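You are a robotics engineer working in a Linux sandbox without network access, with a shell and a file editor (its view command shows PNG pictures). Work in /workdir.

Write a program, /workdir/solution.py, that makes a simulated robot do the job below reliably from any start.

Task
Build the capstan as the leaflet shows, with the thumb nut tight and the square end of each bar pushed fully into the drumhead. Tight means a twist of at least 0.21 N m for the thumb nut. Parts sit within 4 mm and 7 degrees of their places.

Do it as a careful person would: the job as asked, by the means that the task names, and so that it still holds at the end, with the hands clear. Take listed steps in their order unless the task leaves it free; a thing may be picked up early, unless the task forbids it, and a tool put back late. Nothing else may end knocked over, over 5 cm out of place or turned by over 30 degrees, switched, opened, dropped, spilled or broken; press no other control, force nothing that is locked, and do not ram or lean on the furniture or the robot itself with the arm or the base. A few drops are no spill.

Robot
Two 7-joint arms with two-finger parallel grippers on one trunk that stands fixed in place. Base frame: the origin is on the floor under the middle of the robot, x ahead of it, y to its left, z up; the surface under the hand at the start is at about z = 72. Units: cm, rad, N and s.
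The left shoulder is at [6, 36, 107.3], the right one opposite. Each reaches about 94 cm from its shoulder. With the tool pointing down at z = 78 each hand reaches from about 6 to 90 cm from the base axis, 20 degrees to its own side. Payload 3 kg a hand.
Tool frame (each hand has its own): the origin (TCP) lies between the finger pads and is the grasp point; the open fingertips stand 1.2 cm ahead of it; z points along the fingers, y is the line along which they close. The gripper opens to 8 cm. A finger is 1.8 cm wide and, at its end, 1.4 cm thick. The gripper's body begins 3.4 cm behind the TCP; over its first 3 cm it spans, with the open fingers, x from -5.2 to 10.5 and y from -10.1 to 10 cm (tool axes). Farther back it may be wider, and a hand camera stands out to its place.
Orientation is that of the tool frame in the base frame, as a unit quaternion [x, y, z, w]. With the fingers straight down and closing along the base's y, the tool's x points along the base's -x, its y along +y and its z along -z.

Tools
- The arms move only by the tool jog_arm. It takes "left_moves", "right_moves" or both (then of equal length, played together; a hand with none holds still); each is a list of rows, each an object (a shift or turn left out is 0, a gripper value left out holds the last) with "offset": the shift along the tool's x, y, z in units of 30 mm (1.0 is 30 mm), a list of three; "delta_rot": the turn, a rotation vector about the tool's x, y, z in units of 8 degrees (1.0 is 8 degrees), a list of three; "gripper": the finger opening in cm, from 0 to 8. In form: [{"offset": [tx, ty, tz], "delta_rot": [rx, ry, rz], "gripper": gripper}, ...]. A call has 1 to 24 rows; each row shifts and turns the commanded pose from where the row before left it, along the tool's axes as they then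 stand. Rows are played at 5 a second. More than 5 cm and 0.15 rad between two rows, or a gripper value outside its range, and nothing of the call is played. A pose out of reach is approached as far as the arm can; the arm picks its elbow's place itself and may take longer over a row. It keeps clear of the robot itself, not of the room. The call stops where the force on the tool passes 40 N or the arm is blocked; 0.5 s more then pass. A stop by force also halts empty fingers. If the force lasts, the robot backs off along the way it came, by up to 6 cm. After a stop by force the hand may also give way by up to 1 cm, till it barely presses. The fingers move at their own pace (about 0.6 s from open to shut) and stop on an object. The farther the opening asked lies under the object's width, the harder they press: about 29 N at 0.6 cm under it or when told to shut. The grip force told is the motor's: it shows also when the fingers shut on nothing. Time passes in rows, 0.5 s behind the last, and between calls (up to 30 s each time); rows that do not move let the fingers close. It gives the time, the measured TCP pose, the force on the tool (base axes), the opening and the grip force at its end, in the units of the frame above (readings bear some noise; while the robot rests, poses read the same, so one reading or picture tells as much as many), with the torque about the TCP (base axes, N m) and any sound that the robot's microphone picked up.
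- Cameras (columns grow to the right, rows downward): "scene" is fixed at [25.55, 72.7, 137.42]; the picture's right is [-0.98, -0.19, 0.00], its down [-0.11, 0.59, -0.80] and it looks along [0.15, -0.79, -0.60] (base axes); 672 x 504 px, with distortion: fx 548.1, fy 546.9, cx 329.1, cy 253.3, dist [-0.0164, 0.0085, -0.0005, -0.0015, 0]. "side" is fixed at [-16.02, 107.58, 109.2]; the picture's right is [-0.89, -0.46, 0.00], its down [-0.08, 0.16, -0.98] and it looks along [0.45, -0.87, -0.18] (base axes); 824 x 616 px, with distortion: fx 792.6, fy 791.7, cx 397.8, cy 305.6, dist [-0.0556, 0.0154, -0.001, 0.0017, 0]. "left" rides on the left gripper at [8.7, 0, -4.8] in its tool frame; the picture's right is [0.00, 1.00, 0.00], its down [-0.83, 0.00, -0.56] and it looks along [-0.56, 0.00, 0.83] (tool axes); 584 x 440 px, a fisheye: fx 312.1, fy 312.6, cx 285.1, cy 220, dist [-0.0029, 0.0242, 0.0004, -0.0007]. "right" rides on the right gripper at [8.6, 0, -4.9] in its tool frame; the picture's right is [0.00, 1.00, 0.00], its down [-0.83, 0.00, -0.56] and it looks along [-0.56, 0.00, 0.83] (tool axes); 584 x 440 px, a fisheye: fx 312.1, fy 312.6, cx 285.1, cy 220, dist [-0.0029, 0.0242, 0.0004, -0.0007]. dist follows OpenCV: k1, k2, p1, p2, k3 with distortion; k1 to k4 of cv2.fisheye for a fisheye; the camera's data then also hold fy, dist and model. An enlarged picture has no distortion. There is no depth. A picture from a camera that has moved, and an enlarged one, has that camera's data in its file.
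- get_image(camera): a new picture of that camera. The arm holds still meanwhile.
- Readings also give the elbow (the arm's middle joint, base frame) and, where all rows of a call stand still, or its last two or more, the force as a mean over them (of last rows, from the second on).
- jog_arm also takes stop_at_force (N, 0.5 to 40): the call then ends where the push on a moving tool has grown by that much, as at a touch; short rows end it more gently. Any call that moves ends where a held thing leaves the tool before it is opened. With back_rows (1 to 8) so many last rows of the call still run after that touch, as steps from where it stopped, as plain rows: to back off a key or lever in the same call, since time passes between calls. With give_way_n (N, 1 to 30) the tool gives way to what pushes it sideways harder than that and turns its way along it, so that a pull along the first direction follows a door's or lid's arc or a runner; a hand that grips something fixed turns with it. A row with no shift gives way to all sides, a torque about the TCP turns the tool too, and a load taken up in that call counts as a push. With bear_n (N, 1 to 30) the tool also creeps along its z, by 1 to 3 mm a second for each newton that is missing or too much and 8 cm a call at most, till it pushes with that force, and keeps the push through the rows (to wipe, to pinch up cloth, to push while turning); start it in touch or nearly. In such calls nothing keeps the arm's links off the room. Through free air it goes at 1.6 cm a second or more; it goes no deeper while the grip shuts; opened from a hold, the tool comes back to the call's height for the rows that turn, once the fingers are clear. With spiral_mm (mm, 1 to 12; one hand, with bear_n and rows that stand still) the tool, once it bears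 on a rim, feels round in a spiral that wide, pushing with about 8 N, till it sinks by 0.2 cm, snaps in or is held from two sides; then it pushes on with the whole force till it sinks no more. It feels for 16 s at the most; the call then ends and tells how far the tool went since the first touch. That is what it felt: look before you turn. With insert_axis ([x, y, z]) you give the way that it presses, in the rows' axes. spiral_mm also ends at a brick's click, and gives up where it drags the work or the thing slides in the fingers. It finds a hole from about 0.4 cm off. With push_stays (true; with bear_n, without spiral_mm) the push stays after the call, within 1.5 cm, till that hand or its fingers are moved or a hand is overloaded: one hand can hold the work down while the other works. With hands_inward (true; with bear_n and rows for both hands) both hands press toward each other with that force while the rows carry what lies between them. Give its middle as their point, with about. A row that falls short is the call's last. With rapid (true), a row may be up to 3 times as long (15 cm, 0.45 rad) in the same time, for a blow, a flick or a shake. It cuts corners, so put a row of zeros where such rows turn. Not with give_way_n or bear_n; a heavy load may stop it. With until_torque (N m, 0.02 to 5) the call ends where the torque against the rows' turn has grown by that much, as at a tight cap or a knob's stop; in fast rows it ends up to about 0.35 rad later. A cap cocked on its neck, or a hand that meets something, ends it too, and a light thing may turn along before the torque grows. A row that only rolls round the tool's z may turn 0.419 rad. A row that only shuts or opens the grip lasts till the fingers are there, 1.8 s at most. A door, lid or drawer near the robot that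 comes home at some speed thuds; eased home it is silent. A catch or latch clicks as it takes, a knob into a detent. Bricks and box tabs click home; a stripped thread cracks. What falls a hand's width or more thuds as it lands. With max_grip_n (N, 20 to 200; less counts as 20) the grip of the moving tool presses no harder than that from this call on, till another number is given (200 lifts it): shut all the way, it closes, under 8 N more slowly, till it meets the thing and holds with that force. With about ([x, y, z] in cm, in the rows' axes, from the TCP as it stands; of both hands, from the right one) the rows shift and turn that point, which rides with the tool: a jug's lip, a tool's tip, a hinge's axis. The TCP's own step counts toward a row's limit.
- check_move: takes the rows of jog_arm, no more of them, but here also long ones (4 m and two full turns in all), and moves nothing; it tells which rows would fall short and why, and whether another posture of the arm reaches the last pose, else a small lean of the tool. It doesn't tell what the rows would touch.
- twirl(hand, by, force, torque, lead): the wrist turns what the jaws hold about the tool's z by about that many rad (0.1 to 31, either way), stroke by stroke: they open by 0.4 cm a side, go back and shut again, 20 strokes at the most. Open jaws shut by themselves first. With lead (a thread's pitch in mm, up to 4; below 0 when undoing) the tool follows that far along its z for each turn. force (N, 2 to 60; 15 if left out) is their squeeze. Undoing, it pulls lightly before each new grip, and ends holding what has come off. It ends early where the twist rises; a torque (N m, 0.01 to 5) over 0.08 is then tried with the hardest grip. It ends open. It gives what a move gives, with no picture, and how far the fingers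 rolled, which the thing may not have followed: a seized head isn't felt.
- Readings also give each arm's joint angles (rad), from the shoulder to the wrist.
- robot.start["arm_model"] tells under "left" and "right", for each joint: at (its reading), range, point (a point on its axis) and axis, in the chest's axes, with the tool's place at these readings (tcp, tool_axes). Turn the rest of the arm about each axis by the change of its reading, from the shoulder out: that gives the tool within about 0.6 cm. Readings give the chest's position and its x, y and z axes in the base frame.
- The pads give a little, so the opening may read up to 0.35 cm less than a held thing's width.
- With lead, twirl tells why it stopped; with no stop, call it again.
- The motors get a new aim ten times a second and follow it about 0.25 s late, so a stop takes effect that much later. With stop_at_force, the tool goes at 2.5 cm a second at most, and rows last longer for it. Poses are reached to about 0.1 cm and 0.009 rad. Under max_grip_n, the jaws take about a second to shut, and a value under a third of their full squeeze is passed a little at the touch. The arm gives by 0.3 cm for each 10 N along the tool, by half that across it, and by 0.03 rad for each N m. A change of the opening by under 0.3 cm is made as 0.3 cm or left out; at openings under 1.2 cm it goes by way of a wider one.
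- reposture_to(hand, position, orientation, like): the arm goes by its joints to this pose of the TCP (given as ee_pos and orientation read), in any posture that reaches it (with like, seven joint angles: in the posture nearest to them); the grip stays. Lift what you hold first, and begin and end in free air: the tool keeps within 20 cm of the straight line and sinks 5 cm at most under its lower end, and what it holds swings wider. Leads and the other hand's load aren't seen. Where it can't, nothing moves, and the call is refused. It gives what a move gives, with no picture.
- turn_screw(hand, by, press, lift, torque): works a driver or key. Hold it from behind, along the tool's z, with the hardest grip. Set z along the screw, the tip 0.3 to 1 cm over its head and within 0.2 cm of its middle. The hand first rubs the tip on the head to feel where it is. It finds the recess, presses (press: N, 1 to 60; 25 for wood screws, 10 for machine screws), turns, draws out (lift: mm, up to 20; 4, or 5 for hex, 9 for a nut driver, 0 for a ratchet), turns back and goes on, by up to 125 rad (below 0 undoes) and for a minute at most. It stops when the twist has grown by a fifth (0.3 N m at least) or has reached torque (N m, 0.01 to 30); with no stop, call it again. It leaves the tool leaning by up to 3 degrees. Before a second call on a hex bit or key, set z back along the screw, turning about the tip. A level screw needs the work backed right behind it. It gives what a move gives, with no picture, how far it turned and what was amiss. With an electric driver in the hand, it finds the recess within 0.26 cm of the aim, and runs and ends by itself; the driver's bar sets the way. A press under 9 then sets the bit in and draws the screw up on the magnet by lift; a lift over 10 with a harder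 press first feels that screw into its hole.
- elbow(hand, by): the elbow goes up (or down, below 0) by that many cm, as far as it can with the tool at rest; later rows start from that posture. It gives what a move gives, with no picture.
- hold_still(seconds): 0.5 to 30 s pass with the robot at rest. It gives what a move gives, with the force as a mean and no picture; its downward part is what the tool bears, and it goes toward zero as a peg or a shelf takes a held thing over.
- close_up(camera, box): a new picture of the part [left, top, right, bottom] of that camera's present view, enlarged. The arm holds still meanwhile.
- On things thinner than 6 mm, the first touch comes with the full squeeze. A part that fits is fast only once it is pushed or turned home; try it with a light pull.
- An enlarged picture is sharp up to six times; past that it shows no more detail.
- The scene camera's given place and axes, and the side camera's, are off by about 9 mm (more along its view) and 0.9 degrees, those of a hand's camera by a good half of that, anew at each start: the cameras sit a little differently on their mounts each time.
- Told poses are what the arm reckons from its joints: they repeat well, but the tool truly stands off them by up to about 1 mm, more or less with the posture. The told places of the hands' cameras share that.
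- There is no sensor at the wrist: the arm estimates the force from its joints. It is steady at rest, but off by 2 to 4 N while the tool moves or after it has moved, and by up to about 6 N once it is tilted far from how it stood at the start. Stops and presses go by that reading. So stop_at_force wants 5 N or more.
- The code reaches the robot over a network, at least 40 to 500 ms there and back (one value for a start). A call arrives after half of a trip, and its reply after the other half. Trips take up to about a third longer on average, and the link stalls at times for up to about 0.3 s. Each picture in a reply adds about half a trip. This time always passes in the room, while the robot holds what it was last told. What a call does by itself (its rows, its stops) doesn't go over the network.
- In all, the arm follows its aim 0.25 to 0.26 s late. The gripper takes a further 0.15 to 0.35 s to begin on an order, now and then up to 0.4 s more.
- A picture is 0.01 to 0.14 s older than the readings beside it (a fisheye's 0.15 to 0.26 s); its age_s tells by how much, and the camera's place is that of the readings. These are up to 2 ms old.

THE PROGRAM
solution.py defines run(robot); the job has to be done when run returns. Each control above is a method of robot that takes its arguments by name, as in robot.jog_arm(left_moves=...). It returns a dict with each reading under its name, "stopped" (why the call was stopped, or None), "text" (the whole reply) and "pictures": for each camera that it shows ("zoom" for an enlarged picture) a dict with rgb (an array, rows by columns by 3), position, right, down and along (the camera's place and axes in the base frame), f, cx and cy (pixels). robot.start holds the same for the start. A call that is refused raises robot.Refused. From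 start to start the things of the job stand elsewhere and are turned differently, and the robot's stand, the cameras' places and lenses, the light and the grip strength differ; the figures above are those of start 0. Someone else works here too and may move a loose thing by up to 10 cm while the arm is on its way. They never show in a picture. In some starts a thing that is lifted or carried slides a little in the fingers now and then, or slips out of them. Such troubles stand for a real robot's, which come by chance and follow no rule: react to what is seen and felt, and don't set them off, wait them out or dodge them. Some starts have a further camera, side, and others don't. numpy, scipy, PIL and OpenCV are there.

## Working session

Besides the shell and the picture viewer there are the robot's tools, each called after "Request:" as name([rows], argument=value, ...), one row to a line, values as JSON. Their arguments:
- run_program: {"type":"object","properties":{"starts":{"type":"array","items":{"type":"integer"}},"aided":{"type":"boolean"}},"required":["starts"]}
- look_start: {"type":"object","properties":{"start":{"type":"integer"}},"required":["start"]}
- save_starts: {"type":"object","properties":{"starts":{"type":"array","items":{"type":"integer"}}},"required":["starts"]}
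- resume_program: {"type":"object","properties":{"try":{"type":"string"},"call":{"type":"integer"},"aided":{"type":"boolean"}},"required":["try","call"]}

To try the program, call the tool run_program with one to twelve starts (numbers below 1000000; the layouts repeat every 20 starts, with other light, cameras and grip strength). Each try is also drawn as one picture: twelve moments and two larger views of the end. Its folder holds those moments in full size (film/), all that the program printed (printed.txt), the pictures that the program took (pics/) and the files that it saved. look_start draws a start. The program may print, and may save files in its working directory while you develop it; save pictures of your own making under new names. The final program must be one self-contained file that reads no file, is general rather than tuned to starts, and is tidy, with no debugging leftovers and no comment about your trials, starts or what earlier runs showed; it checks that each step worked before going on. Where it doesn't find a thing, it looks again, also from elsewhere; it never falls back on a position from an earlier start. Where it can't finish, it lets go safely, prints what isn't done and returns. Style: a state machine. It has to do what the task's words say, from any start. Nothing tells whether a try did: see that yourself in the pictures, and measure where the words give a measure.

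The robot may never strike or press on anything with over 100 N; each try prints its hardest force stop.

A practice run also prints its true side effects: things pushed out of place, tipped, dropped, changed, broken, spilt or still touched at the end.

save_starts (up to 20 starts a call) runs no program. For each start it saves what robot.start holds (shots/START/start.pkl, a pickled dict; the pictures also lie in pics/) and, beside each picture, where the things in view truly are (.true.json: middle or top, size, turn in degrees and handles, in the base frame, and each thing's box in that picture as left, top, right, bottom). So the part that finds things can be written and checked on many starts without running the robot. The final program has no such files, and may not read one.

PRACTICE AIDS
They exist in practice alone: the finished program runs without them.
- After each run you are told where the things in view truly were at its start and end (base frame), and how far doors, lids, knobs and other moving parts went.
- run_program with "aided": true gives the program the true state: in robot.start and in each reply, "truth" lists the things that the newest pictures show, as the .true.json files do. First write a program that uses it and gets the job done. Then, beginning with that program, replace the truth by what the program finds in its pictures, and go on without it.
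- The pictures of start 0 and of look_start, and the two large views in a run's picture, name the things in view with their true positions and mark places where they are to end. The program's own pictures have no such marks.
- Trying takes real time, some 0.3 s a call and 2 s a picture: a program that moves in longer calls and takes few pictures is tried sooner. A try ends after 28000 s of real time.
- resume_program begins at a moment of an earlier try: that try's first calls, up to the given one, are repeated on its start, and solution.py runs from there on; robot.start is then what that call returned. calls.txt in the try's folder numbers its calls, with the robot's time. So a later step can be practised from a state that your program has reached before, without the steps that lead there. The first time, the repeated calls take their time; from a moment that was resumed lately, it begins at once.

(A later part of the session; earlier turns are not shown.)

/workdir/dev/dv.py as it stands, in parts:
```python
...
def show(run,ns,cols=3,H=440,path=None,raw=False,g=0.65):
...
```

```bash
cd /workdir && grep "STATE\|!!\|way\|move\|gap\|located\|refit\|hold\|fit#.*NUT" runs/043_start62/log.txt | cut -c1-200 | head -90
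```

```text
STATE measure t 454.5 call 282 real 327 cpu 1 thumb nut right [47.24  0.06 74.21]
  locate fit#0 NUT [1, 2] share 0.58 at [47.23 -0.21 74.7 ] d [ 0. -0.  0.] [ 0. -0. -0.]
   located NUT [47.23 -0.21 73.8 ] yaw 3 up [-0.  0. -1.]
STATE plan t 462.8 call 289 real 336 cpu 4 thumb nut right 
   way None
   move ('left', np.float64(1.85), 2.72, array([0.  , 0.  , 0.33]), array([0., 0., 0.]), array([47.97, 14.35, 74.71]), array([-0.5 , -0.86, -0.14]))
STATE grasp t 478.2 call 291 real 351 cpu 12 thumb nut left 
  fit#1 NUT [3, 1, 2] share 0.41 at [47.24 -0.19 74.65] d [ 0.01 -0.01  0.05] [0.1 0.4 0.2]
  fit#2 NUT [3] share 0.21 at [47.28 -0.17 74.67] d [ 0.04 -0.02 -0.02] [0. 0. 0.]
STATE set_down t 491.1 call 299 real 363 cpu 13 thumb nut left 
  refit#3 NUT [4] share 0.48 at [47.95 14.46 77.17] d [-0.17 -0.42 -0.02] [ 0.3 -0.5 -0.1]
   hold [-0.16 -0.49  0.03] [ 0.3 -0.1 -0.1]
   gap [14.41 15.95 -8.83]
STATE measure t 509.8 call 311 real 385 cpu 13 thumb nut left [47.23 13.92 74.35]
  locate fit#4 NUT [5, 6] share 0.53 at [48.3  14.37 74.31] d [ 0. -0.  0.] [-0.  0.  0.]
   located NUT [47.52 13.92 74.31] yaw 114 up [-1.   -0.05 -0.  ]
STATE plan t 523.9 call 323 real 397 cpu 16 thumb nut left 
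   way None
   move ('right', np.float64(1.22), 2.72, array([-0.5 ,  0.  ,  0.83]), array([0., 0., 0.]), array([ 47.59, -14.1 ,  73.35]), array([-0.43,  0.  ,  0.9 ]))
STATE grasp t 533.4 call 325 real 404 cpu 19 thumb nut right 
  fit#5 NUT [7, 5, 6] share 0.55 at [48.29 14.35 74.33] d [-0.02  0.01  0.02] [-0.2  0.   0.3]
  fit#6 NUT [7] share 0.58 at [48.29 14.31 74.31] d [0.02 0.03 0.01] [-0.  0.  0.]
STATE set_down t 546.8 call 333 real 414 cpu 20 thumb nut right 
  refit#7 NUT [8] share 0.97 at [ 47.51 -13.98  75.26] d [ 0.02 -0.    0.01] [ 0.  -1.6 -0. ]
   hold [-0.   -0.01  0.02] [-0.1 -1.4 -0.2]
   gap [-13.99  16.35 -10.36]
STATE measure t 561.0 call 342 real 430 cpu 20 thumb nut right [ 47.2  -14.03  74.14]
  locate fit#8 NUT [9, 10] share 0.71 at [ 48.12 -14.37  72.91] d [-0.  0.  0.] [-0. -0.  0.]
   located NUT [ 48.12 -14.37  73.8 ] yaw -3 up [-0. -0.  1.]
STATE plan t 571.7 call 351 real 441 cpu 23 thumb nut right 
   way (np.float64(0.25), 'right', array([0. , 0. , 1.4]), array([45.,  0.,  0.]), array([0., 0., 0.]))
STATE grasp t 571.7 call 351 real 442 cpu 24 thumb nut right 
  fit#9 NUT [11, 9, 10] share 0.68 at [ 48.1  -14.37  72.92] d [-0.02  0.    0.01] [ 0.  -0.2 -0.1]
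  fit#10 NUT [11] share 0.70 at [ 48.11 -14.35  72.93] d [0.01 0.01 0.01] [ 0. -0.  0.]
STATE carry t 588.9 call 359 real 455 cpu 24 thumb nut right 
  refit#11 NUT [12] share 0.66 at [66.01  2.08 87.66] d [-0.   -0.02 -0.24] [-0.  0.  0.]
   hold [-0.    0.01 -0.26] [ 0.  -0.  -0.1]
STATE set_down t 592.6 call 363 real 462 cpu 25 thumb nut right 
  refit#13 NUT [14] share 0.68 at [47.22 13.91 74.86] d [0. 0. 0.] [ 0.1 -0.1  0.1]
   hold [ 0.    0.02 -0.26] [ 0.1 -0.1 -0. ]
   gap [ 14.03  16.58 -10.88]
STATE measure t 606.2 call 371 real 480 cpu 27 thumb nut right [47.24 13.89 73.8 ]
  locate fit#14 NUT [15, 16] share 0.80 at [47.27 13.88 72.91] d [0. 0. 0.] [ 0. -0. -0.]
   located NUT [47.28 13.88 73.8 ] yaw 0 up [-0. -0.  1.]
STATE plan t 612.8 call 377 real 487 cpu 30 thumb nut right 
   way (np.float64(0.25), 'left', array([0. , 0. , 1.4]), array([-15.,   0.,   0.]), array([0., 0., 0.]))
STATE grasp t 619.3 call 378 real 492 cpu 31 thumb nut left 
  fit#15 NUT [17, 15, 16] share 0.76 at [47.25 13.9  72.9 ] d [-0.02  0.01 -0.  ] [ 0.1 -0.1 -0.1]
  fit#16 NUT [17] share 0.67 at [47.26 13.92 72.91] d [0.01 0.03 0.01] [ 0. -0. -0.]
STATE carry t 632.0 call 386 real 501 cpu 31 thumb nut left 
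  refit#17 NUT [18] share 0.75 at [66.11 -2.23 87.98] d [0.1  0.1  0.07] [-0.  -0.4 -0. ]
   hold [ 0.04 -0.02  0.01] [ 0.1 -0.2 -0.2]
STATE start_nut t 635.7 call 390 real 508 cpu 32 thumb nut left 
  refit#19 NUT [20] share 0.64 at [63.98  0.03 85.8 ] d [-0.  0.  0.] [0. 0. 0.]
   hold [ 0.04 -0.02  0.01] [ 0.1 -0.2 -0.2]
   gap [ 0.   -0.02  0.81]
STATE tighten_nut t 641.1 call 394 real 516 cpu 32 thumb nut left 
STATE check t 853.6 call 476 real 807 cpu 33 thumb nut left 
  refit#21 NUT [21] share 0.43 at [63.95 -0.02 83.8 ] d [ 0.02 -0.03 -0.  ] [ 0.4 -0.2 -0.4]
STATE choose t 854.9 call 478 real 809 cpu 33 thumb nut left 
STATE measure t 858.5 call 479 real 810 cpu 33 bar 2 right [ 63.45 -23.95  73.3 ]
   located BAR [ 63.03 -24.05  74.05] yaw -90 up [-0. -0.  1.]
STATE plan t 867.6 call 486 real 816 cpu 34 bar 2 right 
   way (np.float64(0.51), 'right', array([3.9 , 0.  , 0.37]), array([180.,   0.,   0.]), array([0., 0., 0.]))
STATE grasp t 867.6 call 486 real 816 cpu 34 bar 2 right 
STATE carry t 883.2 call 494 real 825 cpu 34 bar 2 right 
STATE push_bar t 888.7 call 497 real 832 cpu 34 bar 2 right 
  refit#27 BAR [26] share 0.68 at [59.22  2.81 81.9 ] d [-0.05 -0.06  0.06] [0.  0.7 0.2]
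   hold [-0.02 -0.04  0.05] [0.2 0.6 0.4]
   gap [-0.11 -0.   -0.02]
STATE check t 900.7 call 503 real 844 cpu 35 bar 2 right 
  refit#29 BAR [27] share 0.78 at [62.19  0.97 81.77] d [ 0.04  0.03 -0.01] [ 0.1  0.9 -0.4]
STATE finish t 902.1 call 505 real 846 cpu 35 bar 2 right 
```

```bash
cd /workdir && sed -n '14,60p' runs/043_start62/log.txt | cut -c1-210; python3 - <<'E'
exec(open('/workdir/dev/dv.py').read())
show('043_start62',[3,4,5,7,8,9],cols=3,H=400)
E
```

```text
   move ('left', np.float64(1.85), 2.72, array([0.  , 0.  , 0.33]), array([0., 0., 0.]), array([47.97, 14.35, 74.71]), array([-0.5 , -0.86, -0.14]))
    t475.3 #290 r jog_a 2  p[42.    3.02 89.16] a[-33.8   0.1  -8.1] F[-0.  1.  0.] M[0.01 0.09 0.12] w7.99 g0 j[51 13 -2 132 -13 35 93] 
    t478.2 #291 r repos 0  p[ 33.99 -35.97 105.99] a[ 0.1 -0.1 -0.3] F[ 0.  1. -1.] M[0.01 0.11 0.24] w7.99 g0 j[0 -52 0 164 0 68 0] 
STATE grasp t 478.2 call 291 real 351 cpu 12 thumb nut left 
    t479.4 #292 l jog_a 2  p[ 34.    35.97 106.04] a[ 0.  -0.2  0.1] F[ 1.  1. -0.] M[-0.05  0.39  0.18] w6.19 g0 j[0 -51 0 163 0 68 0] 
    t481.9 #293 l repos 0  p[47.19 -0.17 89.87] a[-57.2  -0.1 -28. ] F[ 1. -1.  2.] M[ 0.16  0.61 -0.05] w6.19 g0 j[45 13 3 138 64 4 -72] 
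    t485.1 #294 l jog_a 13  p[47.32 -0.28 77.83] a[-57.2  -0.2 -28. ] F[3. 1. 2.] M[ 0.02  0.53 -0.13] w6.19 g0 j[44 33 4 121 117 3 -126] 
  look v003 left zoom
  fit#1 NUT [3, 1, 2] share 0.41 at [47.24 -0.19 74.65] d [ 0.01 -0.01  0.05] [0.1 0.4 0.2]
  fit#2 NUT [3] share 0.21 at [47.28 -0.17 74.67] d [ 0.04 -0.02 -0.02] [0. 0. 0.]
    t486.7 #296 l jog_a 3  p[47.27 -0.27 76.55] a[-56.8  -0.2 -28. ] F[ 1. -1. -0.] M[ 0.08  0.35 -0.06] w4.1 g0 j[46 35 2 120 120 4 -129] 
    t488.2 #297 l jog_a 5 {'stop_at_force': 10} p[47.28 -0.24 74.39] a[-57.3  -0.1 -28. ] F[ 3. -0.  4.] M[ 0.04  0.66 -0.11] w4.1 g0 j[48 38 -1 118 124 7 -132] 
    t489.6 #298 l jog_a 2  p[47.26 -0.26 74.39] a[-57.3  -0.1 -28.1] F[ 2. -1.  4.] M[ 0.03  0.65 -0.1 ] w2.74 g25 j[48 38 -1 118 124 7 -133] 
    t491.1 #299 l jog_a 5  p[47.24 -0.22 76.51] a[-57.3  -0.1 -28. ] F[ 1.  0. -1.] M[-0.13  0.45 -0.12] w2.74 g24 j[47 35 1 120 120 5 -129] 
STATE set_down t 491.1 call 299 real 363 cpu 13 thumb nut left 
    t492.5 #300 l jog_a 4  p[47.22 -0.17 89.9 ] a[-57.4  -0.1 -28. ] F[ 3.  1. -2.] M[-0.26  0.45 -0.16] w2.74 g24 j[44 13 4 138 63 4 -72] 
    t495.6 #301 l repos 0  p[47.55  7.02 90.28] a[-12.3   0.    0. ] F[-1.  1. -0.] M[-0.13  0.14  0.08] w2.74 g24 j[37 8 -2 136 1 36 22] 
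    t496.8 #302 l repos 0  p[47.64 10.6  90.27] a[11.4 -0.1 -0.1] F[ 1. -1.  1.] M[0.18 0.23 0.17] w2.74 g24 j[37 6 -5 140 1 34 42] 
    t497.8 #303 l repos 0  p[47.75 12.4  90.27] a[22.3 -0.1 -0.1] F[2. 1. 1.] M[-0.1   0.23  0.02] w2.74 g24 j[36 5 -7 141 1 34 51] 
    t498.6 #304 l repos 0  p[47.72 13.29 90.28] a[27.8 -0.1 -0.2] F[ 3. -1.  1.] M[-0.01  0.37 -0.01] w2.74 g24 j[36 4 -7 142 1 34 56] 
    t500.7 #305 l repos 0  p[47.73 14.15 89.55] a[30.2 -0.3 54.2] F[ 2. -1.  0.] M[-0.18  0.4  -0.26] w2.74 g24 j[14 25 0 115 35 85 26] 
    t504.0 #306 l jog_a 14  p[47.8  14.26 76.63] a[30.1  0.1 54. ] F[1. 0. 1.] M[-0.25  0.22  0.16] w2.74 g24 j[14 41 1 111 36 75 20] 
  look v004 left zoom
  refit#3 NUT [4] share 0.48 at [47.95 14.46 77.17] d [-0.17 -0.42 -0.02] [ 0.3 -0.5 -0.1]
   hold [-0.16 -0.49  0.03] [ 0.3 -0.1 -0.1]
    t505.7 #308 l jog_a 3  p[47.82 14.24 74.75] a[30.1  0.1 53.5] F[ 5. -1.  0.] M[-0.1   0.59 -0.21] w2.74 g24 j[14 44 1 110 36 74 19] 
    t507.1 #309 l jog_a 4 {'stop_at_force': 6} p[47.85 14.16 74.4 ] a[30.1  0.1 53.5] F[3. 1. 2.] M[-0.17  0.42 -0.03] w2.74 g24 j[14 44 1 110 36 73 19] stopped in row 4 (left hand): TOUCH
   gap [14.41 15.95 -8.83]
    t508.5 #310 l jog_a 2  p[47.84 14.16 74.4 ] a[30.1  0.1 53.5] F[3. 0. 3.] M[-0.12  0.43 -0.1 ] w4.14 g0 j[14 44 1 110 36 73 19] 
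    t509.8 #311 l jog_a 4  p[49.59 15.18 75.88] a[30.1  0.1 53.5] F[ 4. -0.  0.] M[-0.17  0.47 -0.08] w4.14 g0 j[13 44 0 107 34 76 20] 
STATE measure t 509.8 call 311 real 385 cpu 13 thumb nut left [47.23 13.92 74.35]
    t511.5 #312 l jog_a 5  p[49.59 15.22 89.55] a[30.1  0.1 53.5] F[ 2.  1. -1.] M[-0.18  0.52  0.  ] w7.99 g0 j[12 27 0 112 33 87 27] 
    t513.5 #313 l repos 0  p[49.11 15.32 89.84] a[30.5  0.2 -0.1] F[3. 0. 1.] M[-0.04  0.42  0.17] w7.99 g0 j[26 5 0 142 0 34 56] 
    t514.3 #314 l repos 0  p[48.65 15.42 89.84] a[27.2  0.1 -0.1] F[1. 2. 0.] M[-0.18  0.18  0.21] w7.99 g0 j[26 4 0 142 0 33 53] 
    t515.2 #315 l repos 0  p[47.68 15.73 89.83] a[20.7  0.1 -0.1] F[0. 1. 1.] M[-0.05 -0.1   0.02] w7.99 g0 j[25 3 1 144 0 33 47] 
    t516.3 #316 l repos 0  p[45.75 16.18 89.8 ] a[ 6.2  0.1 -0.1] F[ 1. -0.  1.] M[0.05 0.22 0.1 ] w7.99 g0 j[25 0 1 148 0 32 33] 
    t517.8 #317 l repos 0  p[41.85 17.24 89.17] a[-28.3   0.   -8. ] F[ 2. -1.  1.] M[0.22 0.33 0.12] w7.99 g0 j[27 -6 1 160 1 17 -1] 
    t518.7 #318 l jog_a 2  p[41.9  17.15 88.64] a[-28.3   0.   -8. ] F[2. 2. 0.] M[-0.16  0.38 -0.01] w7.99 g0 j[27 -5 1 160 1 16 -1] 
  look v005 left zoom
    t519.9 #320 l jog_a 2  p[41.89 17.17 89.19] a[-28.2   0.   -8. ] F[-0.  1. -1.] M[ 0.01  0.26 -0.02] w7.99 g0 j[27 -6 1 160 1 17 -1] 
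    t523.0 #321 l repos 0  p[42.7   9.55 89.21] a[46.9  0.2 -8. ] F[ 2. -0. -1.] M[0.08 0.35 0.13] w7.99 g0 j[27 2 10 147 -16 31 98] 
    t523.9 #322 l jog_a 2  p[42.68  9.65 88.61] a[46.9  0.2 -8. ] F[-0. -1.  1.] M[0.09 0.17 0.13] w7.99 g0 j[27 3 10 147 -17 30 98] 
  look v006 left zoom
  locate fit#4 NUT [5, 6] share 0.53 at [48.3  14.37 74.31] d [ 0. -0.  0.] [-0.  0.  0.]
   located NUT [47.52 13.92 74.31] yaw 114 up [-1.   -0.05 -0.  ]
STATE plan t 523.9 call 323 real 397 cpu 16 thumb nut left 
   way None
```

View /workdir/m1.png

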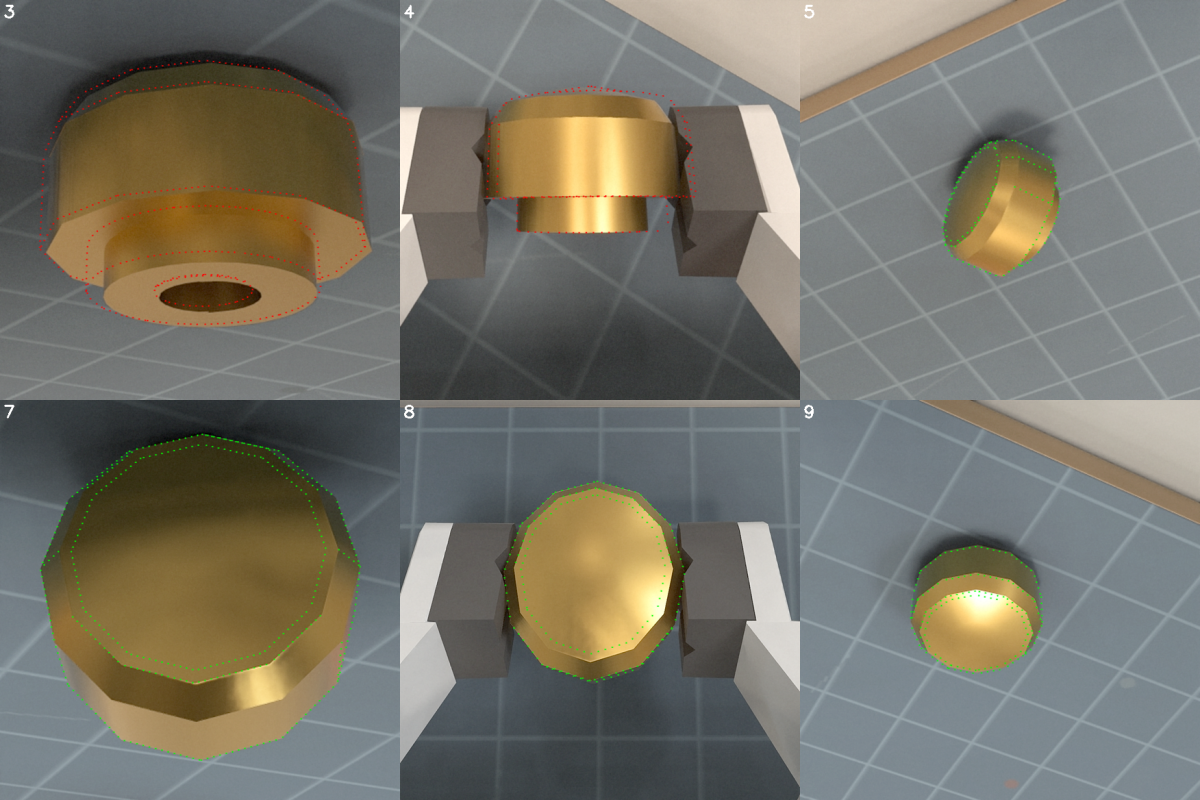

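```bash
cd /workdir; ls; ls src dev; wc -l src/*.py; grep -n "enough" src/*.py
```

```text
dev
m1.png
m2.png
m3.png
m_scene.png
pics
runs
shots
solution.py
src
start0
dev:
D0left.pkl
D0right.pkl
barcases.pkl
base0.py
build.sh
case.py
drops.py
dv.py
e_hand_old.py
g_job_old.py
h_job_old2.py
holds.py
hooks.py
kin.py
mont.py
res.py
resume.txt
shapefit.py
skip.py
slips.py
src_031
src_032
src_036
src_042
sub.py
t1.py
t10.py
t11.py
t12.py
t13.py
t14.py
t15.py
t16.py
t17.py
t18.py
t19.py
t2.py
t20.py
t21.py
t22.py
t23.py
t24.py
t25.py
t26.py
t27.py
t28.py
t29.py
t3.py
t30.py
t31.py
t32.py
t33.py
t34.py
t35.py
t36.py
t37.py
t38.py
t39.py
t4.py
t40.py
t41.py
t42.py
t43.py
t44.py
t45.py
t46.py
t47.py
t5.py
t50.py
t51.py
t52.py
t53.py
t54.py
t55.py
t56.py
t57.py
t58.py
t6.py
t7.py
t8.py
t9.py
x1.py
x2.py
x3.py
xnut.py

src:
a_geometry.py
b_fit.py
c_parts.py
d_search.py
e_hand.py
f_bench.py
g_grips.py
h_job.py
   272 src/a_geometry.py
   160 src/b_fit.py
    68 src/c_parts.py
   215 src/d_search.py
   267 src/e_hand.py
   247 src/f_bench.py
   309 src/g_grips.py
   584 src/h_job.py
  2122 total
src/a_geometry.py:261:def clearance(body, others, enough=1.0):
src/a_geometry.py:262:    """The least gap between the body and the others, if it is under enough."""
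src/a_geometry.py:263:    least = enough
src/d_search.py:41:    enough is the share of its edges that shows it, and gloss the width (cells) of its highlights.
src/d_search.py:44:    def __init__(self, name, shape, hues, alike, rests, leans=(), tries=3, enough=0.42, gloss=0):
src/d_search.py:46:        self.tries, self.enough, self.gloss = tries, enough, gloss
src/d_search.py:66:            [(turn(Y, pitch), TWELFTHS) for pitch in (18, 55, 72, 110, 135, 160)], tries=12, enough=0.3, gloss=5)
src/d_search.py:206:        for guess in guess_poses(views, kind, rests, rough, known) if share < 1.6 * kind.enough else ():
src/f_bench.py:218:        return part if refit(views, part, around, (0.15, 0.15, 0.15, 2, 2, 2), jumps) > 0.8 * place.kind.enough else None
src/h_job.py:217:        if share < kind.enough:
src/h_job.py:267:        if share < 0.7 * kind.enough and grip.width and not bench.is_on_stud(part):
src/h_job.py:358:        """Bring the part to where its place is in view, and see that it still sits well enough in the fingers."""
```

```bash
cd /workdir; cat src/h_job.py
```

```text
# ----------------------------------------------------------------------------
# The job
# ----------------------------------------------------------------------------

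class State(Enum):
    FIND_BARREL = auto()
    CALIBRATE = auto()
    SURVEY = auto()
    SEARCH = auto()
    CHOOSE = auto()
    MEASURE = auto()
    PLAN = auto()
    NUDGE = auto()
    GRASP = auto()
    CARRY = auto()
    SET_DOWN = auto()
    SEAT_WHELP = auto()
    SEAT_DRUMHEAD = auto()
    START_NUT = auto()
    TIGHTEN_NUT = auto()
    PUSH_BAR = auto()
    CHECK = auto()
    INSPECT = auto()
    RECOVER = auto()
    GIVE_UP = auto()
    FINISH = auto()


FITTING_STATES = {WHELPS: State.SEAT_WHELP, DRUMHEADS: State.SEAT_DRUMHEAD, NUTS: State.START_NUT, BARS: State.PUSH_BAR}

# Where the wide pictures are taken from: ahead of and beside the mat's middle, and the tilt.
LOOKOUTS = ((0, 0, 25), (-8, -6, 25), (6, 6, 10), (-8, 6, 10), (6, -6, 25))

# How a part may have slid between the fingers, in the tool frame.
SLIDES = [shift(x, 0, z) @ turn(Y, pitch) for x, z, pitch in (
    (0.5, 0, 0), (-0.5, 0, 0), (0, 0.4, 0), (0, 0.8, 0), (0, 0, 8), (0, 0, -8), (0, 0.3, 16), (0, 0.3, -16))]

# Where a bar is offered to its hole, beside and above the hole's measured middle.
HOLE_TRIES = ((0, 0.06), (0, -0.1), (0, 0.24), (0, 0.42), (0, -0.27), (0.2, 0.06), (-0.2, 0.06), (0.2, 0.24), (-0.2, -0.1))

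# The twists (N m) with which the nut is tried and driven home, and the pitch of its thread.
TRIAL_TORQUE, FIRM_TORQUE, NUT_PITCH = 0.24, 0.4, 0.125

WORTH_A_MOVE = 3.0
MOST_TROUBLES, MOST_SEARCHES, MOST_MOVES, MOST_STROKES = 12, 8, 16, 24


class Job:
    """The state machine; each state is the method of its name and returns the next state."""

    def __init__(self, robot):
        readings = dict(robot.start)
        self.hands = [Hand(robot, readings, side) for side in ("left", "right")]
        self.hand = self.hands[0]
        self.bench = self.place = self.part = self.take = self.rest = self.nut_level = None
        self.views, self.letdowns, self.retreat = [], [], []
        self.troubles = self.overviews = self.searches = self.moves = 0

    def run(self, state=State.FIND_BARREL):
        while state is not None:
            try:
                state = getattr(self, state.name.lower())()
            except Trouble as trouble:
                print(f"{state.name}: {trouble}")
                self.troubles += 1
                state = State.RECOVER if self.troubles < MOST_TROUBLES else State.GIVE_UP

    # ---- moving and looking ----

    def use(self, hand):
        """Make a hand the working one, and park the other."""
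        if hand is not self.hand:
            self.hand.park()
            self.hand = hand
        next(other for other in self.hands if other is not hand).park()
        return hand

    def overview(self, x, y):
        """A wide picture from each hand; each new call takes them from somewhere else."""
        ahead, aside, tilt = LOOKOUTS[self.overviews % len(LOOKOUTS)]
        self.overviews += 1
        for hand in sorted(self.hands, key=lambda hand: hand.arm.sign * hand.pose[1, 3]):
            where = (x + ahead, y + aside + 19 * hand.arm.sign)
            lookout = stance((*where, MAT_LEVEL), 0) if hand.load else stance((*where, 106), 0, tilt)
            hand.travel(hand.over(lookout, FREE_LEVEL), opening=None if hand.load else 8)
        return [hand.look() for hand in self.hands]

    def look_at(self, point, swerve, radius):
        """An enlarged picture of a point, if may be from swerve degrees beside the arm's own direction."""
        hand = self.hand
        yaw = hand.arm.bearing(point) + swerve * hand.arm.sign
        around = point + np.r_[1.5 * np.eye(3)[:2], -1.5 * np.eye(3)[:2], [0 * Z]]

        def drawback(more, tilt):
            tool = hand.camera_stance(point, yaw + more, tilt, 24)
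            eye = carry(tool @ hand.mount, 0 * Z)
            hidden = self.bench.hidden(around, eye)
            repeated = sum(angle_between(eye - point, view.eye - point) < 25 for view in self.views)
            strain = hand.arm.strain(tool) if hand.room(tool, 8, [self.bench.easel]) > 0.9 else OUT_OF_REACH
            return abs(more) / 30 + abs(tilt + 8) / 30 + 4 * strain + hand.reluctance(tool) + 8 * hidden + 3 * repeated, tool

        _, tool = min((drawback(more, tilt) for tilt in (-8, 8, 25) for more in (0, 20, -20, 40, -40, 80, -80, 130, -130)),
                      key=lambda item: item[0])
        hand.travel(tool, opening=8)
        self.views.append(hand.look(point + radius * np.r_[np.eye(3), -np.eye(3)]))

    def sight_load(self):
        """Measure how the part sits in the fingers."""
        hand = self.hand
        part = hand.held
        view = hand.look(np.r_[part.points + 0.8, part.points - 0.8])
        around = [view.fingers, *self.bench.things(), *self.bench.surround]
        as_taken = [inverse(hand.load.pose @ hand.grip.tool)] if len(self.place.turns) == 1 else []
        if refit([view], part, around, (0.15, 0.12, 0.15, 0.5, 2, 0.7), as_taken + SLIDES, view.tool) < 0.25:
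            raise Trouble("the part is not seen in the fingers")
        hand.load.pose = inverse(view.tool) @ part.pose
        return view

    def sight_barrel(self):
        """Measure where the barrel stands, as the working hand sees it."""
        hand, bench = self.hand, self.bench
        view = hand.look(bench.barrel.points)
        if not bench.track_barrel([view], [view.fingers, *([hand.held] if hand.load else [])], 0.5):
            raise Trouble("the barrel is no longer where it was")
        return view

    # ---- getting to know the bench ----

    def find_barrel(self):
        views = self.overview(54, 0)
        mat = find_mat(views)
        barrel = search_barrel(views, mat, [])
        self.bench = Bench(barrel, mat)
        self.overviews = 0
        return State.CALIBRATE

    def calibrate(self):
        """Find how each camera truly sits on its hand, from pictures all round the barrel."""
        barrel = self.bench.barrel
        for hand in self.hands[::-1]:
            self.use(hand)
            point = barrel.position + 3 * Z
            views = []
            for yaw, tilt in ((80, -8), (80, 25), (0, 25), (0, -8), (-80, -8), (-80, 25), (-160, 20), (-160, 0)):
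                tool = hand.camera_stance(point, hand.arm.bearing(point) + yaw * hand.arm.sign, tilt, 25)
                if hand.arm.strain(tool) < 1.5 and len(views) < 6:
                    hand.travel(tool)
                    views.append(hand.look(barrel.points))
            if calibrate_camera(hand, views, barrel) < 0.6:
                self.bench = None
                raise Trouble(f"the pictures from the {hand.side} hand do not agree")
        return State.SURVEY

    def survey(self):
        """Look over the bench for the barrel and the loose parts."""
        bench = self.bench
        views = self.overview(*bench.mat.middle[:2])
        if self.place is None:
            bench.mat = find_mat(views)
        bench.follow_barrel(views)
        bench.take_stock(views)
        return State.CHOOSE

    def search(self):
        """Look round the capstan for a part that is missing."""
        bench = self.bench
        kind, places = bench.next_step()
        point = bench.barrel.position + 3 * Z
        self.use(sorted(self.hands, key=lambda hand: hand.arm.stretch(stance(point, 0)))[self.searches // 4 % 2])
        self.views = []
        for swerve in (75, 0, -80, -160):
            if len(bench.loose[kind]) < len(places):
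                self.look_at(point, swerve, 16)
                bench.note_parts(kind, self.views[-1:])
        return State.CHOOSE

    # ---- taking a part ----

    def choose(self):
        """Pick the next place of the leaflet, a part for it and the hand that looks at that part."""
        bench = self.bench
        kind, places = bench.next_step()
        if not places:
            return State.FINISH
        parts = bench.loose[kind]
        if len(parts) < len(places) and self.searches < (2 if parts else MOST_SEARCHES):
            self.searches += 1
            return State.SURVEY if self.searches % 2 else State.SEARCH
        if not parts:
            return State.GIVE_UP
        grip = FITTING_GRIPS[kind][0]
        puts = np.array([[fitting_strain(hand, bench, place, grip) for place in places] for hand in self.hands])
        takes = np.array([[np.exp(hand.arm.stretch(stance(part.middle, 0)) / 8 - 8) + hand.reluctance(stance(part.middle, 0))
                           for part in parts] for hand in self.hands])
        costs = np.minimum(puts[:, :, None], 2 * WORTH_A_MOVE) + takes[:, None, :]
        doubts = [sum(np.linalg.norm(part.middle - point) < 2.5 for point in self.letdowns) for part in parts]
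        pairs = zip(*linear_sum_assignment(costs.min(0) + 10 * np.array(doubts)))
        row, column = min(pairs, key=lambda pair: 100 * doubts[pair[1]] + np.linalg.norm(
            parts[pair[1]].middle - bench.barrel.position))
        self.place, self.part = places[row], parts[column]
        self.use(self.hands[np.argmin(takes[:, column])])
        return State.MEASURE

    def measure(self):
        """Find the chosen part's pose from two sides."""
        bench, part, kind = self.bench, self.part, self.place.kind
        others, point = bench.things(but=part), part.middle
        first = -25 * (sum(np.linalg.norm(point - letdown) < 2.5 for letdown in self.letdowns) % 3)
        self.views = []
        self.look_at(point, first, kind.radius + 2.5)
        if not guess_poses(self.views, kind, kind.rests, part, bench.built()):
            return self.forget_part()
        self.look_at(point, first + 75, kind.radius + 2.5)
        share, found = locate(self.views, kind, part, bench.built(), others + bench.surround)
        if share < kind.enough:
            return self.forget_part()
        part.pose, part.shape = found.pose, found.shape
        bench.loose[kind] = [body for body in bench.loose[kind]
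                             if body is part or np.linalg.norm((body.middle - part.middle)[:2]) > 1.5]
        if kind is BARS:
            part.pose = max((part.pose @ turn(X, roll) for roll in range(0, 360, 90)), key=lambda place: place[2, 2])
        if kind is DRUMHEADS:
            part.pose = part.pose @ turn(Z, hole_yaw(self.views, part, others)[0])
        return State.PLAN

    def forget_part(self):
        """The part isn't where it was thought to be, so others may have moved too."""
        self.letdowns.append(self.part.middle)
        self.bench.loose[self.place.kind].remove(self.part)
        return State.CHOOSE

    def plan(self):
        """Take the part so that it can be fitted, or else so that it can be set down better, or else push it clear."""
        bench, part = self.bench, self.part
        others = bench.things(but=part)
        take, self.rest = best_fitting(self.hands, bench, self.place, part, others), None
        if take is None or take.cost > WORTH_A_MOVE + 2 * self.moves:
            take, self.rest = best_move(self.hands, bench, self.place, part, others) or (take, None)
        self.take = take or best_nudge(self.hands, bench, part, others)
        if self.take is None or self.moves > MOST_MOVES:
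            self.letdowns.append(part.middle)
            raise Trouble(f"the {self.place.kind.name} cannot be taken as it lies")
        self.use(self.take.hand)
        return State.GRASP if take else State.NUDGE

    def reach_in(self):
        """Come over the part, measure it once more from there and feel down to it.

        The tool's pose counts as a failure until the caller strikes it off.
        """
        hand, bench, part, kind = self.hand, self.bench, self.part, self.place.kind
        grip, way_out = self.take.grip, self.take.exit
        tool = part.pose @ grip.tool
        bench.failures.append(tool)
        lift = pose(HOVER * upward(tool))
        entry = pose(way_out if way_out.any() else 1.3 * Z) @ lift @ tool
        hand.travel(entry, opening=grip.opening + (0 if way_out.any() else 2.1))
        self.retreat = [entry]
        if way_out.any():
            hand.go(lift @ tool)
        view = hand.look(part.points)
        around = [view.fingers, *bench.things(but=part), *bench.surround]
        fit([view, *self.views], part, around, (0.2, 0.2, 0.2, 2, 2, 2), 0.4)
        share = fit([view], part, around, (0.08, 0.08, 0.03, 0.1, 0.1, 0.1), 0.2)
        if share < 0.7 * kind.enough and grip.width and not bench.is_on_stud(part):
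            raise Trouble(f"the {kind.name} is no longer where it was")
        tool = part.pose @ grip.tool
        self.retreat = [lift @ tool, entry]
        hand.go(lift @ tool, opening=grip.opening if grip.width else 0)
        if hand.feel(tool, 10):
            if np.linalg.norm((hand.pose - tool)[:3, 3]) > 0.35:
                raise Trouble("the fingers met something")
            hand.go(pose(0.08 * upward(tool)) @ hand.aim)

    def nudge(self):
        """Push the part along the mat with the shut fingers."""
        hand, stroke = self.hand, self.take.stroke
        self.moves += 1
        self.reach_in()
        start = hand.aim
        self.retreat.insert(0, start)
        hand.feel(pose(stroke) @ start, 9)
        pushed = (hand.pose - start)[:3, 3] * (1, 1, 0)
        if np.linalg.norm(pushed) > 1.5:
            self.bench.failures.pop()
        self.part.pose = pose(0.9 * pushed) @ self.part.pose
        self.back_off()
        return State.MEASURE

    def grasp(self):
        """Shut the fingers on the part and lift it out."""
        hand, bench, part, kind, grip = self.hand, self.bench, self.part, self.place.kind, self.take.grip
        self.reach_in()
        load, lift = Body(kind.shape, inverse(hand.pose) @ part.pose), pose(HOVER * upward(hand.aim))
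        hand.set_fingers(0)
        if abs(hand.opening - grip.width) > 0.3:
            raise Trouble(f"the fingers missed the {kind.name}")
        if bench.is_on_stud(part):
            self.unscrew_nut()
        hand.load, hand.grip = load, grip
        del self.retreat[0]
        bench.failures.pop()
        bench.remove(kind, part)
        if kind is BARS and clearance(part, bench.built()) < -0.2:
            hand.go(part.pose @ shift(HOLE_DEPTH + 0.5) @ grip.tool, step=0.4)
        hand.go(lift @ hand.aim, pose(self.take.exit) @ lift @ hand.aim)
        self.retreat = []
        return State.CARRY if self.rest is None else State.SET_DOWN

    def unscrew_nut(self):
        """Take off a nut that sits on the stud without being tight."""
        hand = self.hand
        for _ in range(4):
            if "come off" in str(hand.call("twirl", hand=hand.side, by=-20, force=25, lead=-10 * NUT_PITCH)):
                return
        raise Trouble("the thumb nut does not come off")

    # ---- putting it in its place ----

    def tool_for(self, offset):
        """The tool pose that has the held part at an offset from its place."""
        hand, seat = self.hand, self.bench.seat(self.place)
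        return seat @ offset @ turn(Z, easiest_turn(hand, seat, self.place, hand.load.pose)) @ inverse(hand.load.pose)

    def gap(self):
        """Where the held part is, in the frame of its place."""
        return carry(inverse(self.bench.seat(self.place)), self.hand.held.position)

    def approach(self, *offsets):
        """Bring the held part through the offsets from its place; the last is where to back out to."""
        tools = [self.tool_for(offset) for offset in offsets]
        self.hand.go(*tools)
        self.retreat = tools[-1:]

    def insert(self, goal):
        """Press the held part down to the goal; where it catches, feel round for the opening."""
        hand = self.hand
        hand.feel(self.tool_for(goal), 10, 0.2)
        if self.gap()[2] > 0.25:
            wiggle = [hand.held.pose @ turn(Z, yaw) @ inverse(hand.load.pose) for yaw in (0, 1.5, 3, 1.5, 0, -1.5, -3, -1.5, 0)]
            hand.play(wiggle, bear_n=12)
        if self.gap()[2] > 0.25:
            hand.feel(self.tool_for(goal), 14, 0.2)
        if self.gap()[2] > 0.25:
            hand.play([hand.aim] * 3, bear_n=12, spiral_mm=3, insert_axis=(-hand.pose[2, :3]).tolist())
        if self.gap()[2] > 0.25:
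            raise Trouble(f"the {self.place.kind.name} does not go in")

    def let_go(self, spare):
        hand = self.hand
        hand.load, self.retreat = None, []
        hand.set_fingers(hand.opening + spare)
        hand.go(hand.aim @ shift(z=-2.5))

    def carry(self):
        """Bring the part to where its place is in view, and see that it still sits well enough in the fingers."""
        hand, kind = self.hand, self.place.kind
        lookouts = {WHELPS: [shift(1.0)], DRUMHEADS: [shift()], NUTS: [shift()],
                    BARS: [shift(HOLE_DEPTH + 1.0, aside) for aside in (2.2, -2.2)]}[kind]
        lookout = min((self.tool_for(offset) for offset in lookouts), key=hand.arm.stretch)
        back = {DRUMHEADS: 7.0, NUTS: 3.0}.get(kind, 0.0)
        hand.travel(hand.over(pose(back * unit(lookout[:3, 0] * (-1, -1, 0))) @ lookout, FREE_LEVEL))
        self.views = [None if kind is BARS else self.sight_load(), self.sight_barrel()]
        self.rest = None
        return FITTING_STATES[kind] if self.sits_well() else State.SET_DOWN

    def sits_well(self):
        return sits_well(self.hand, self.bench, self.place, self.tool_for(UPRIGHT))

    def set_down(self):
        """Stand the held part on a free spot of the mat, to take it anew."""
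        hand, bench, kind = self.hand, self.bench, self.place.kind
        self.moves += 1
        if self.rest is None:
            self.rest = best_rest(self.hands, hand, bench, self.place)
        bench.failures.append(self.rest @ inverse(hand.load.pose))
        hand.travel(shift(z=2) @ bench.failures[-1])
        bench.failures.pop()
        self.sight_load()
        tool = self.rest @ inverse(hand.load.pose)
        hand.go(shift(z=0.6) @ tool)
        hand.feel(tool, 6, 0.15)
        self.part, self.rest = hand.held, None
        self.part.pose = shift(z=MAT_LEVEL - self.part.points[:, 2].min()) @ self.part.pose
        bench.loose[kind].append(self.part)
        self.let_go(1.4)
        return State.MEASURE

    def seat_whelp(self):
        self.hand.go(self.tool_for(shift(1.0, 0, 2.0)))
        self.sight_load()
        self.sight_barrel()
        self.approach(shift(0.3, 0, 1.8), shift(-0.02, 0, 1.6))
        self.insert(shift(-0.02))
        self.let_go(0.65)
        return State.CHECK

    def seat_drumhead(self):
        """The bar holes show how the hexagon inside is turned."""
        hand = self.hand
        turned, strength = hole_yaw(self.views[:1], hand.held, [])
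        if strength < 0.02:
            raise Trouble("the bar holes of the drumhead are not seen")
        hand.load.pose = hand.load.pose @ turn(Z, turned)
        hand.go(self.tool_for(shift(z=5.5)))
        self.sight_load()
        self.approach(shift(z=4.4))
        self.insert(UPRIGHT)
        self.let_go(1.8)
        return State.CHECK

    def start_nut(self):
        """Set the nut lightly on the end of the stud."""
        self.hand.go(self.tool_for(shift(z=2.0)))
        self.sight_load()
        self.approach(shift(z=1.3))
        for _ in range(2):
            self.hand.feel(self.tool_for(UPRIGHT), 6, 0.15)
            if self.gap()[2] < 0.9:
                return State.TIGHTEN_NUT
        raise Trouble("the thumb nut does not go onto the stud")

    def tighten_nut(self):
        """Run the nut down stroke by stroke. The reading of the twist wanders, so it must resist at once, three times over."""
        hand, level = self.hand, self.bench.seat(self.place)[2, 3]
        hand.load, self.retreat, self.nut_level = None, [], hand.held.position[2]
        for _ in range(MOST_STROKES):
            if self.wrench(150, FIRM_TORQUE) < np.inf or self.nut_level <= level:
                self.wrench(30, TRIAL_TORQUE)
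                if all(self.wrench(30, TRIAL_TORQUE) < 5 for _ in range(3)):
                    self.wrench(30, FIRM_TORQUE)
                    self.place.tight = True
                    self.let_go(1.2)
                    return State.CHECK
        raise Trouble("the thumb nut does not come tight")

    def wrench(self, sweep, torque):
        """Turn the nut, then go back and grip it anew by its flats; tells after how many degrees it resisted the torque."""
        hand, seat, start = self.hand, self.bench.seat(self.place), self.hand.aim
        first = hand.arm.bearing(seat[:3, 3]) + 45
        angles = np.linspace(0, min(sweep, 150 - 30 * round(wrap(first - yaw_of(start)) / 30)), 21)
        stopped = hand.play([seat @ shift(z=-NUT_PITCH * angle / 360) @ turn(Z, -angle) @ inverse(seat) @ start
                             for angle in angles], until_torque=torque)
        if stopped and "torque" not in stopped:
            raise Trouble(f"the {hand.side} hand was stopped: {stopped}")
        turned = wrap(yaw_of(start) - yaw_of(hand.pose))
        self.nut_level = max(seat[2, 3], self.nut_level - NUT_PITCH * turned / 360)
        hand.set_fingers(hand.grip.opening)
        regrip = stance((*seat[:2, 3], self.nut_level + hand.grip.tool[2, 3]), first + wrap(yaw_of(hand.pose) - first, 30))
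        hand.go(regrip, step=BRISK)
        hand.set_fingers(0)
        if abs(hand.opening - hand.grip.width) > 0.3:
            raise Trouble("the thumb nut is no longer between the fingers")
        return turned if stopped else np.inf

    def push_bar(self):
        """Push the square end into its hole; where it butts against the rim, try a little higher or lower."""
        hand = self.hand
        self.bench.find_holes(self.views[1], [hand.held])
        self.approach(shift(HOLE_DEPTH + 1.1, 0, 3.0), shift(HOLE_DEPTH + 1.1, 0, 0.1))
        pitch = np.degrees(end_rise(self.sight_load(), hand.held) / BAR_LENGTH)
        hand.load.pose = hand.load.pose @ shift(BAR_LENGTH) @ turn(Y, pitch) @ shift(-BAR_LENGTH)
        if not self.sits_well():
            return State.SET_DOWN
        for aside, up in HOLE_TRIES:
            hand.go(self.tool_for(shift(HOLE_DEPTH + 0.35, aside, up)), step=0.4)
            self.slide_in(6)
            for force in (9, 12):
                if 0.15 < self.gap()[0] < HOLE_DEPTH - 0.35:
                    self.slide_in(force)
            if self.gap()[0] < 0.45:
                self.let_go(1.0)
                return State.CHECK
        raise Trouble("the bar does not go in")

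    def slide_in(self, force):
        """Push the bar toward the bottom of its hole for as long as that force gets it further."""
        hand, before = self.hand, np.inf
        while 0.1 < self.gap()[0] < before - 0.1:
            before = self.gap()[0]
            hand.feel(pose(-(before + 0.4) * self.bench.seat(self.place)[:3, 0]) @ hand.aim, force, 0.14)

    # ---- checking, and getting out of trouble ----

    def check(self):
        """See that the part stays in its place once it has been let go."""
        hand, bench, place = self.hand, self.bench, self.place
        hand.go(hand.aim @ shift(z=-3.0), opening=hand.opening + 3)
        view = hand.look(np.r_[Body(place.kind.shape, bench.seat(place)).points, bench.barrel.points])
        place.filled = True
        if not bench.track_barrel([view], [view.fingers], 0.5) or not place.is_met_by(bench.occupant(place, [view]), bench):
            return State.INSPECT
        self.troubles = self.overviews = self.searches = self.moves = 0
        for each in self.hands:
            each.doubt = 0.0
        step_done = all(other.filled for other in bench.places if other.kind is place.kind)
        return State.INSPECT if step_done and place.kind in (WHELPS, BARS) else State.CHOOSE

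    def inspect(self):
        """Look the capstan over from two sides; a part that isn't home is taken out and fitted again."""
        bench, kind = self.bench, self.place.kind
        point = bench.barrel.position + (9 if kind in (BARS, NUTS) else 6) * Z
        self.use(min(self.hands, key=lambda hand: hand.arm.stretch(stance(point, 0))))
        self.views = []
        for swerve in (55, -45):
            self.look_at(point, swerve, 13 if kind is BARS else 9)
        if not bench.track_barrel(self.views, [], 0.5):
            raise Trouble("the barrel is no longer where it was")
        if kind is BARS:
            bench.find_holes(self.views[1], [])
        astray = []
        for place in bench.places:
            if place.kind is kind:
                part = bench.occupant(place, self.views)
                place.filled = place.is_met_by(part, bench)
                if part and not place.filled:
                    astray.append((place, part))
        found = [Body(kind.shape, bench.seat(place)) for place in bench.places if place.kind is kind and place.filled]
        bench.loose[kind] = [body for body in bench.loose[kind] if all(
            np.linalg.norm(body.middle - part.middle) > 2 for part in found + [part for _, part in astray])]
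        for self.place, self.part in astray:
            bench.loose[kind].append(self.part)
        if astray:
            self.troubles += 1
            return State.PLAN if self.troubles < MOST_TROUBLES else State.GIVE_UP
        return State.CHOOSE

    def back_off(self):
        """Open the fingers if they hold nothing, and leave by the way that the hand came."""
        hand = self.hand
        retreat, self.retreat = self.retreat, []
        if hand.load is None and hand.opening > 0.3:
            hand.set_fingers(hand.opening + 1)
        if retreat:
            hand.go(*retreat, step=CAREFUL / 2)
        elif hand.load is None and hand.lowest(hand.aim) < FREE_LEVEL - 2:
            hand.go(hand.aim @ shift(z=-2.0))

    def recover(self):
        """Back away and look where the barrel is; go on with the part if it is still held, or else take stock anew."""
        if self.bench is None:
            return State.FIND_BARREL
        if self.place is None:
            return State.SURVEY
        self.hand.doubt += 0.5
        self.back_off()
        if self.hand.load is None:
            self.survey()
            self.searches = 1
            return State.INSPECT
        if self.troubles > 1:
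            self.bench.follow_barrel(self.overview(*self.bench.mat.middle[:2]))
            self.use(self.hand)
        self.rest = None
        return State.CARRY if self.troubles % 3 else State.SET_DOWN

    def lower_load(self):
        """Let the held part down where it is."""
        self.hand.feel(shift(z=TABLE_LEVEL - self.hand.lowest(self.hand.aim)) @ self.hand.aim, 8)
        self.let_go(1.4)

    def give_up(self):
        """Put down what is held and say what is left to do."""
        self.rest = None
        for step in (self.back_off, self.set_down, self.lower_load, self.back_off, self.finish):
            try:
                if self.hand.load or step not in (self.set_down, self.lower_load):
                    step()
            except Trouble as trouble:
                print(f"GIVE_UP: {trouble}")
        places = self.bench.places if self.bench else leaflet_places()
        print("Not done:", ", ".join(place.name for place in places if not place.filled or place is self.place))
        return None

    def finish(self):
        self.hand.park()
        self.use(self.hand)
        return None


def run(robot):
    Job(robot).run()
```

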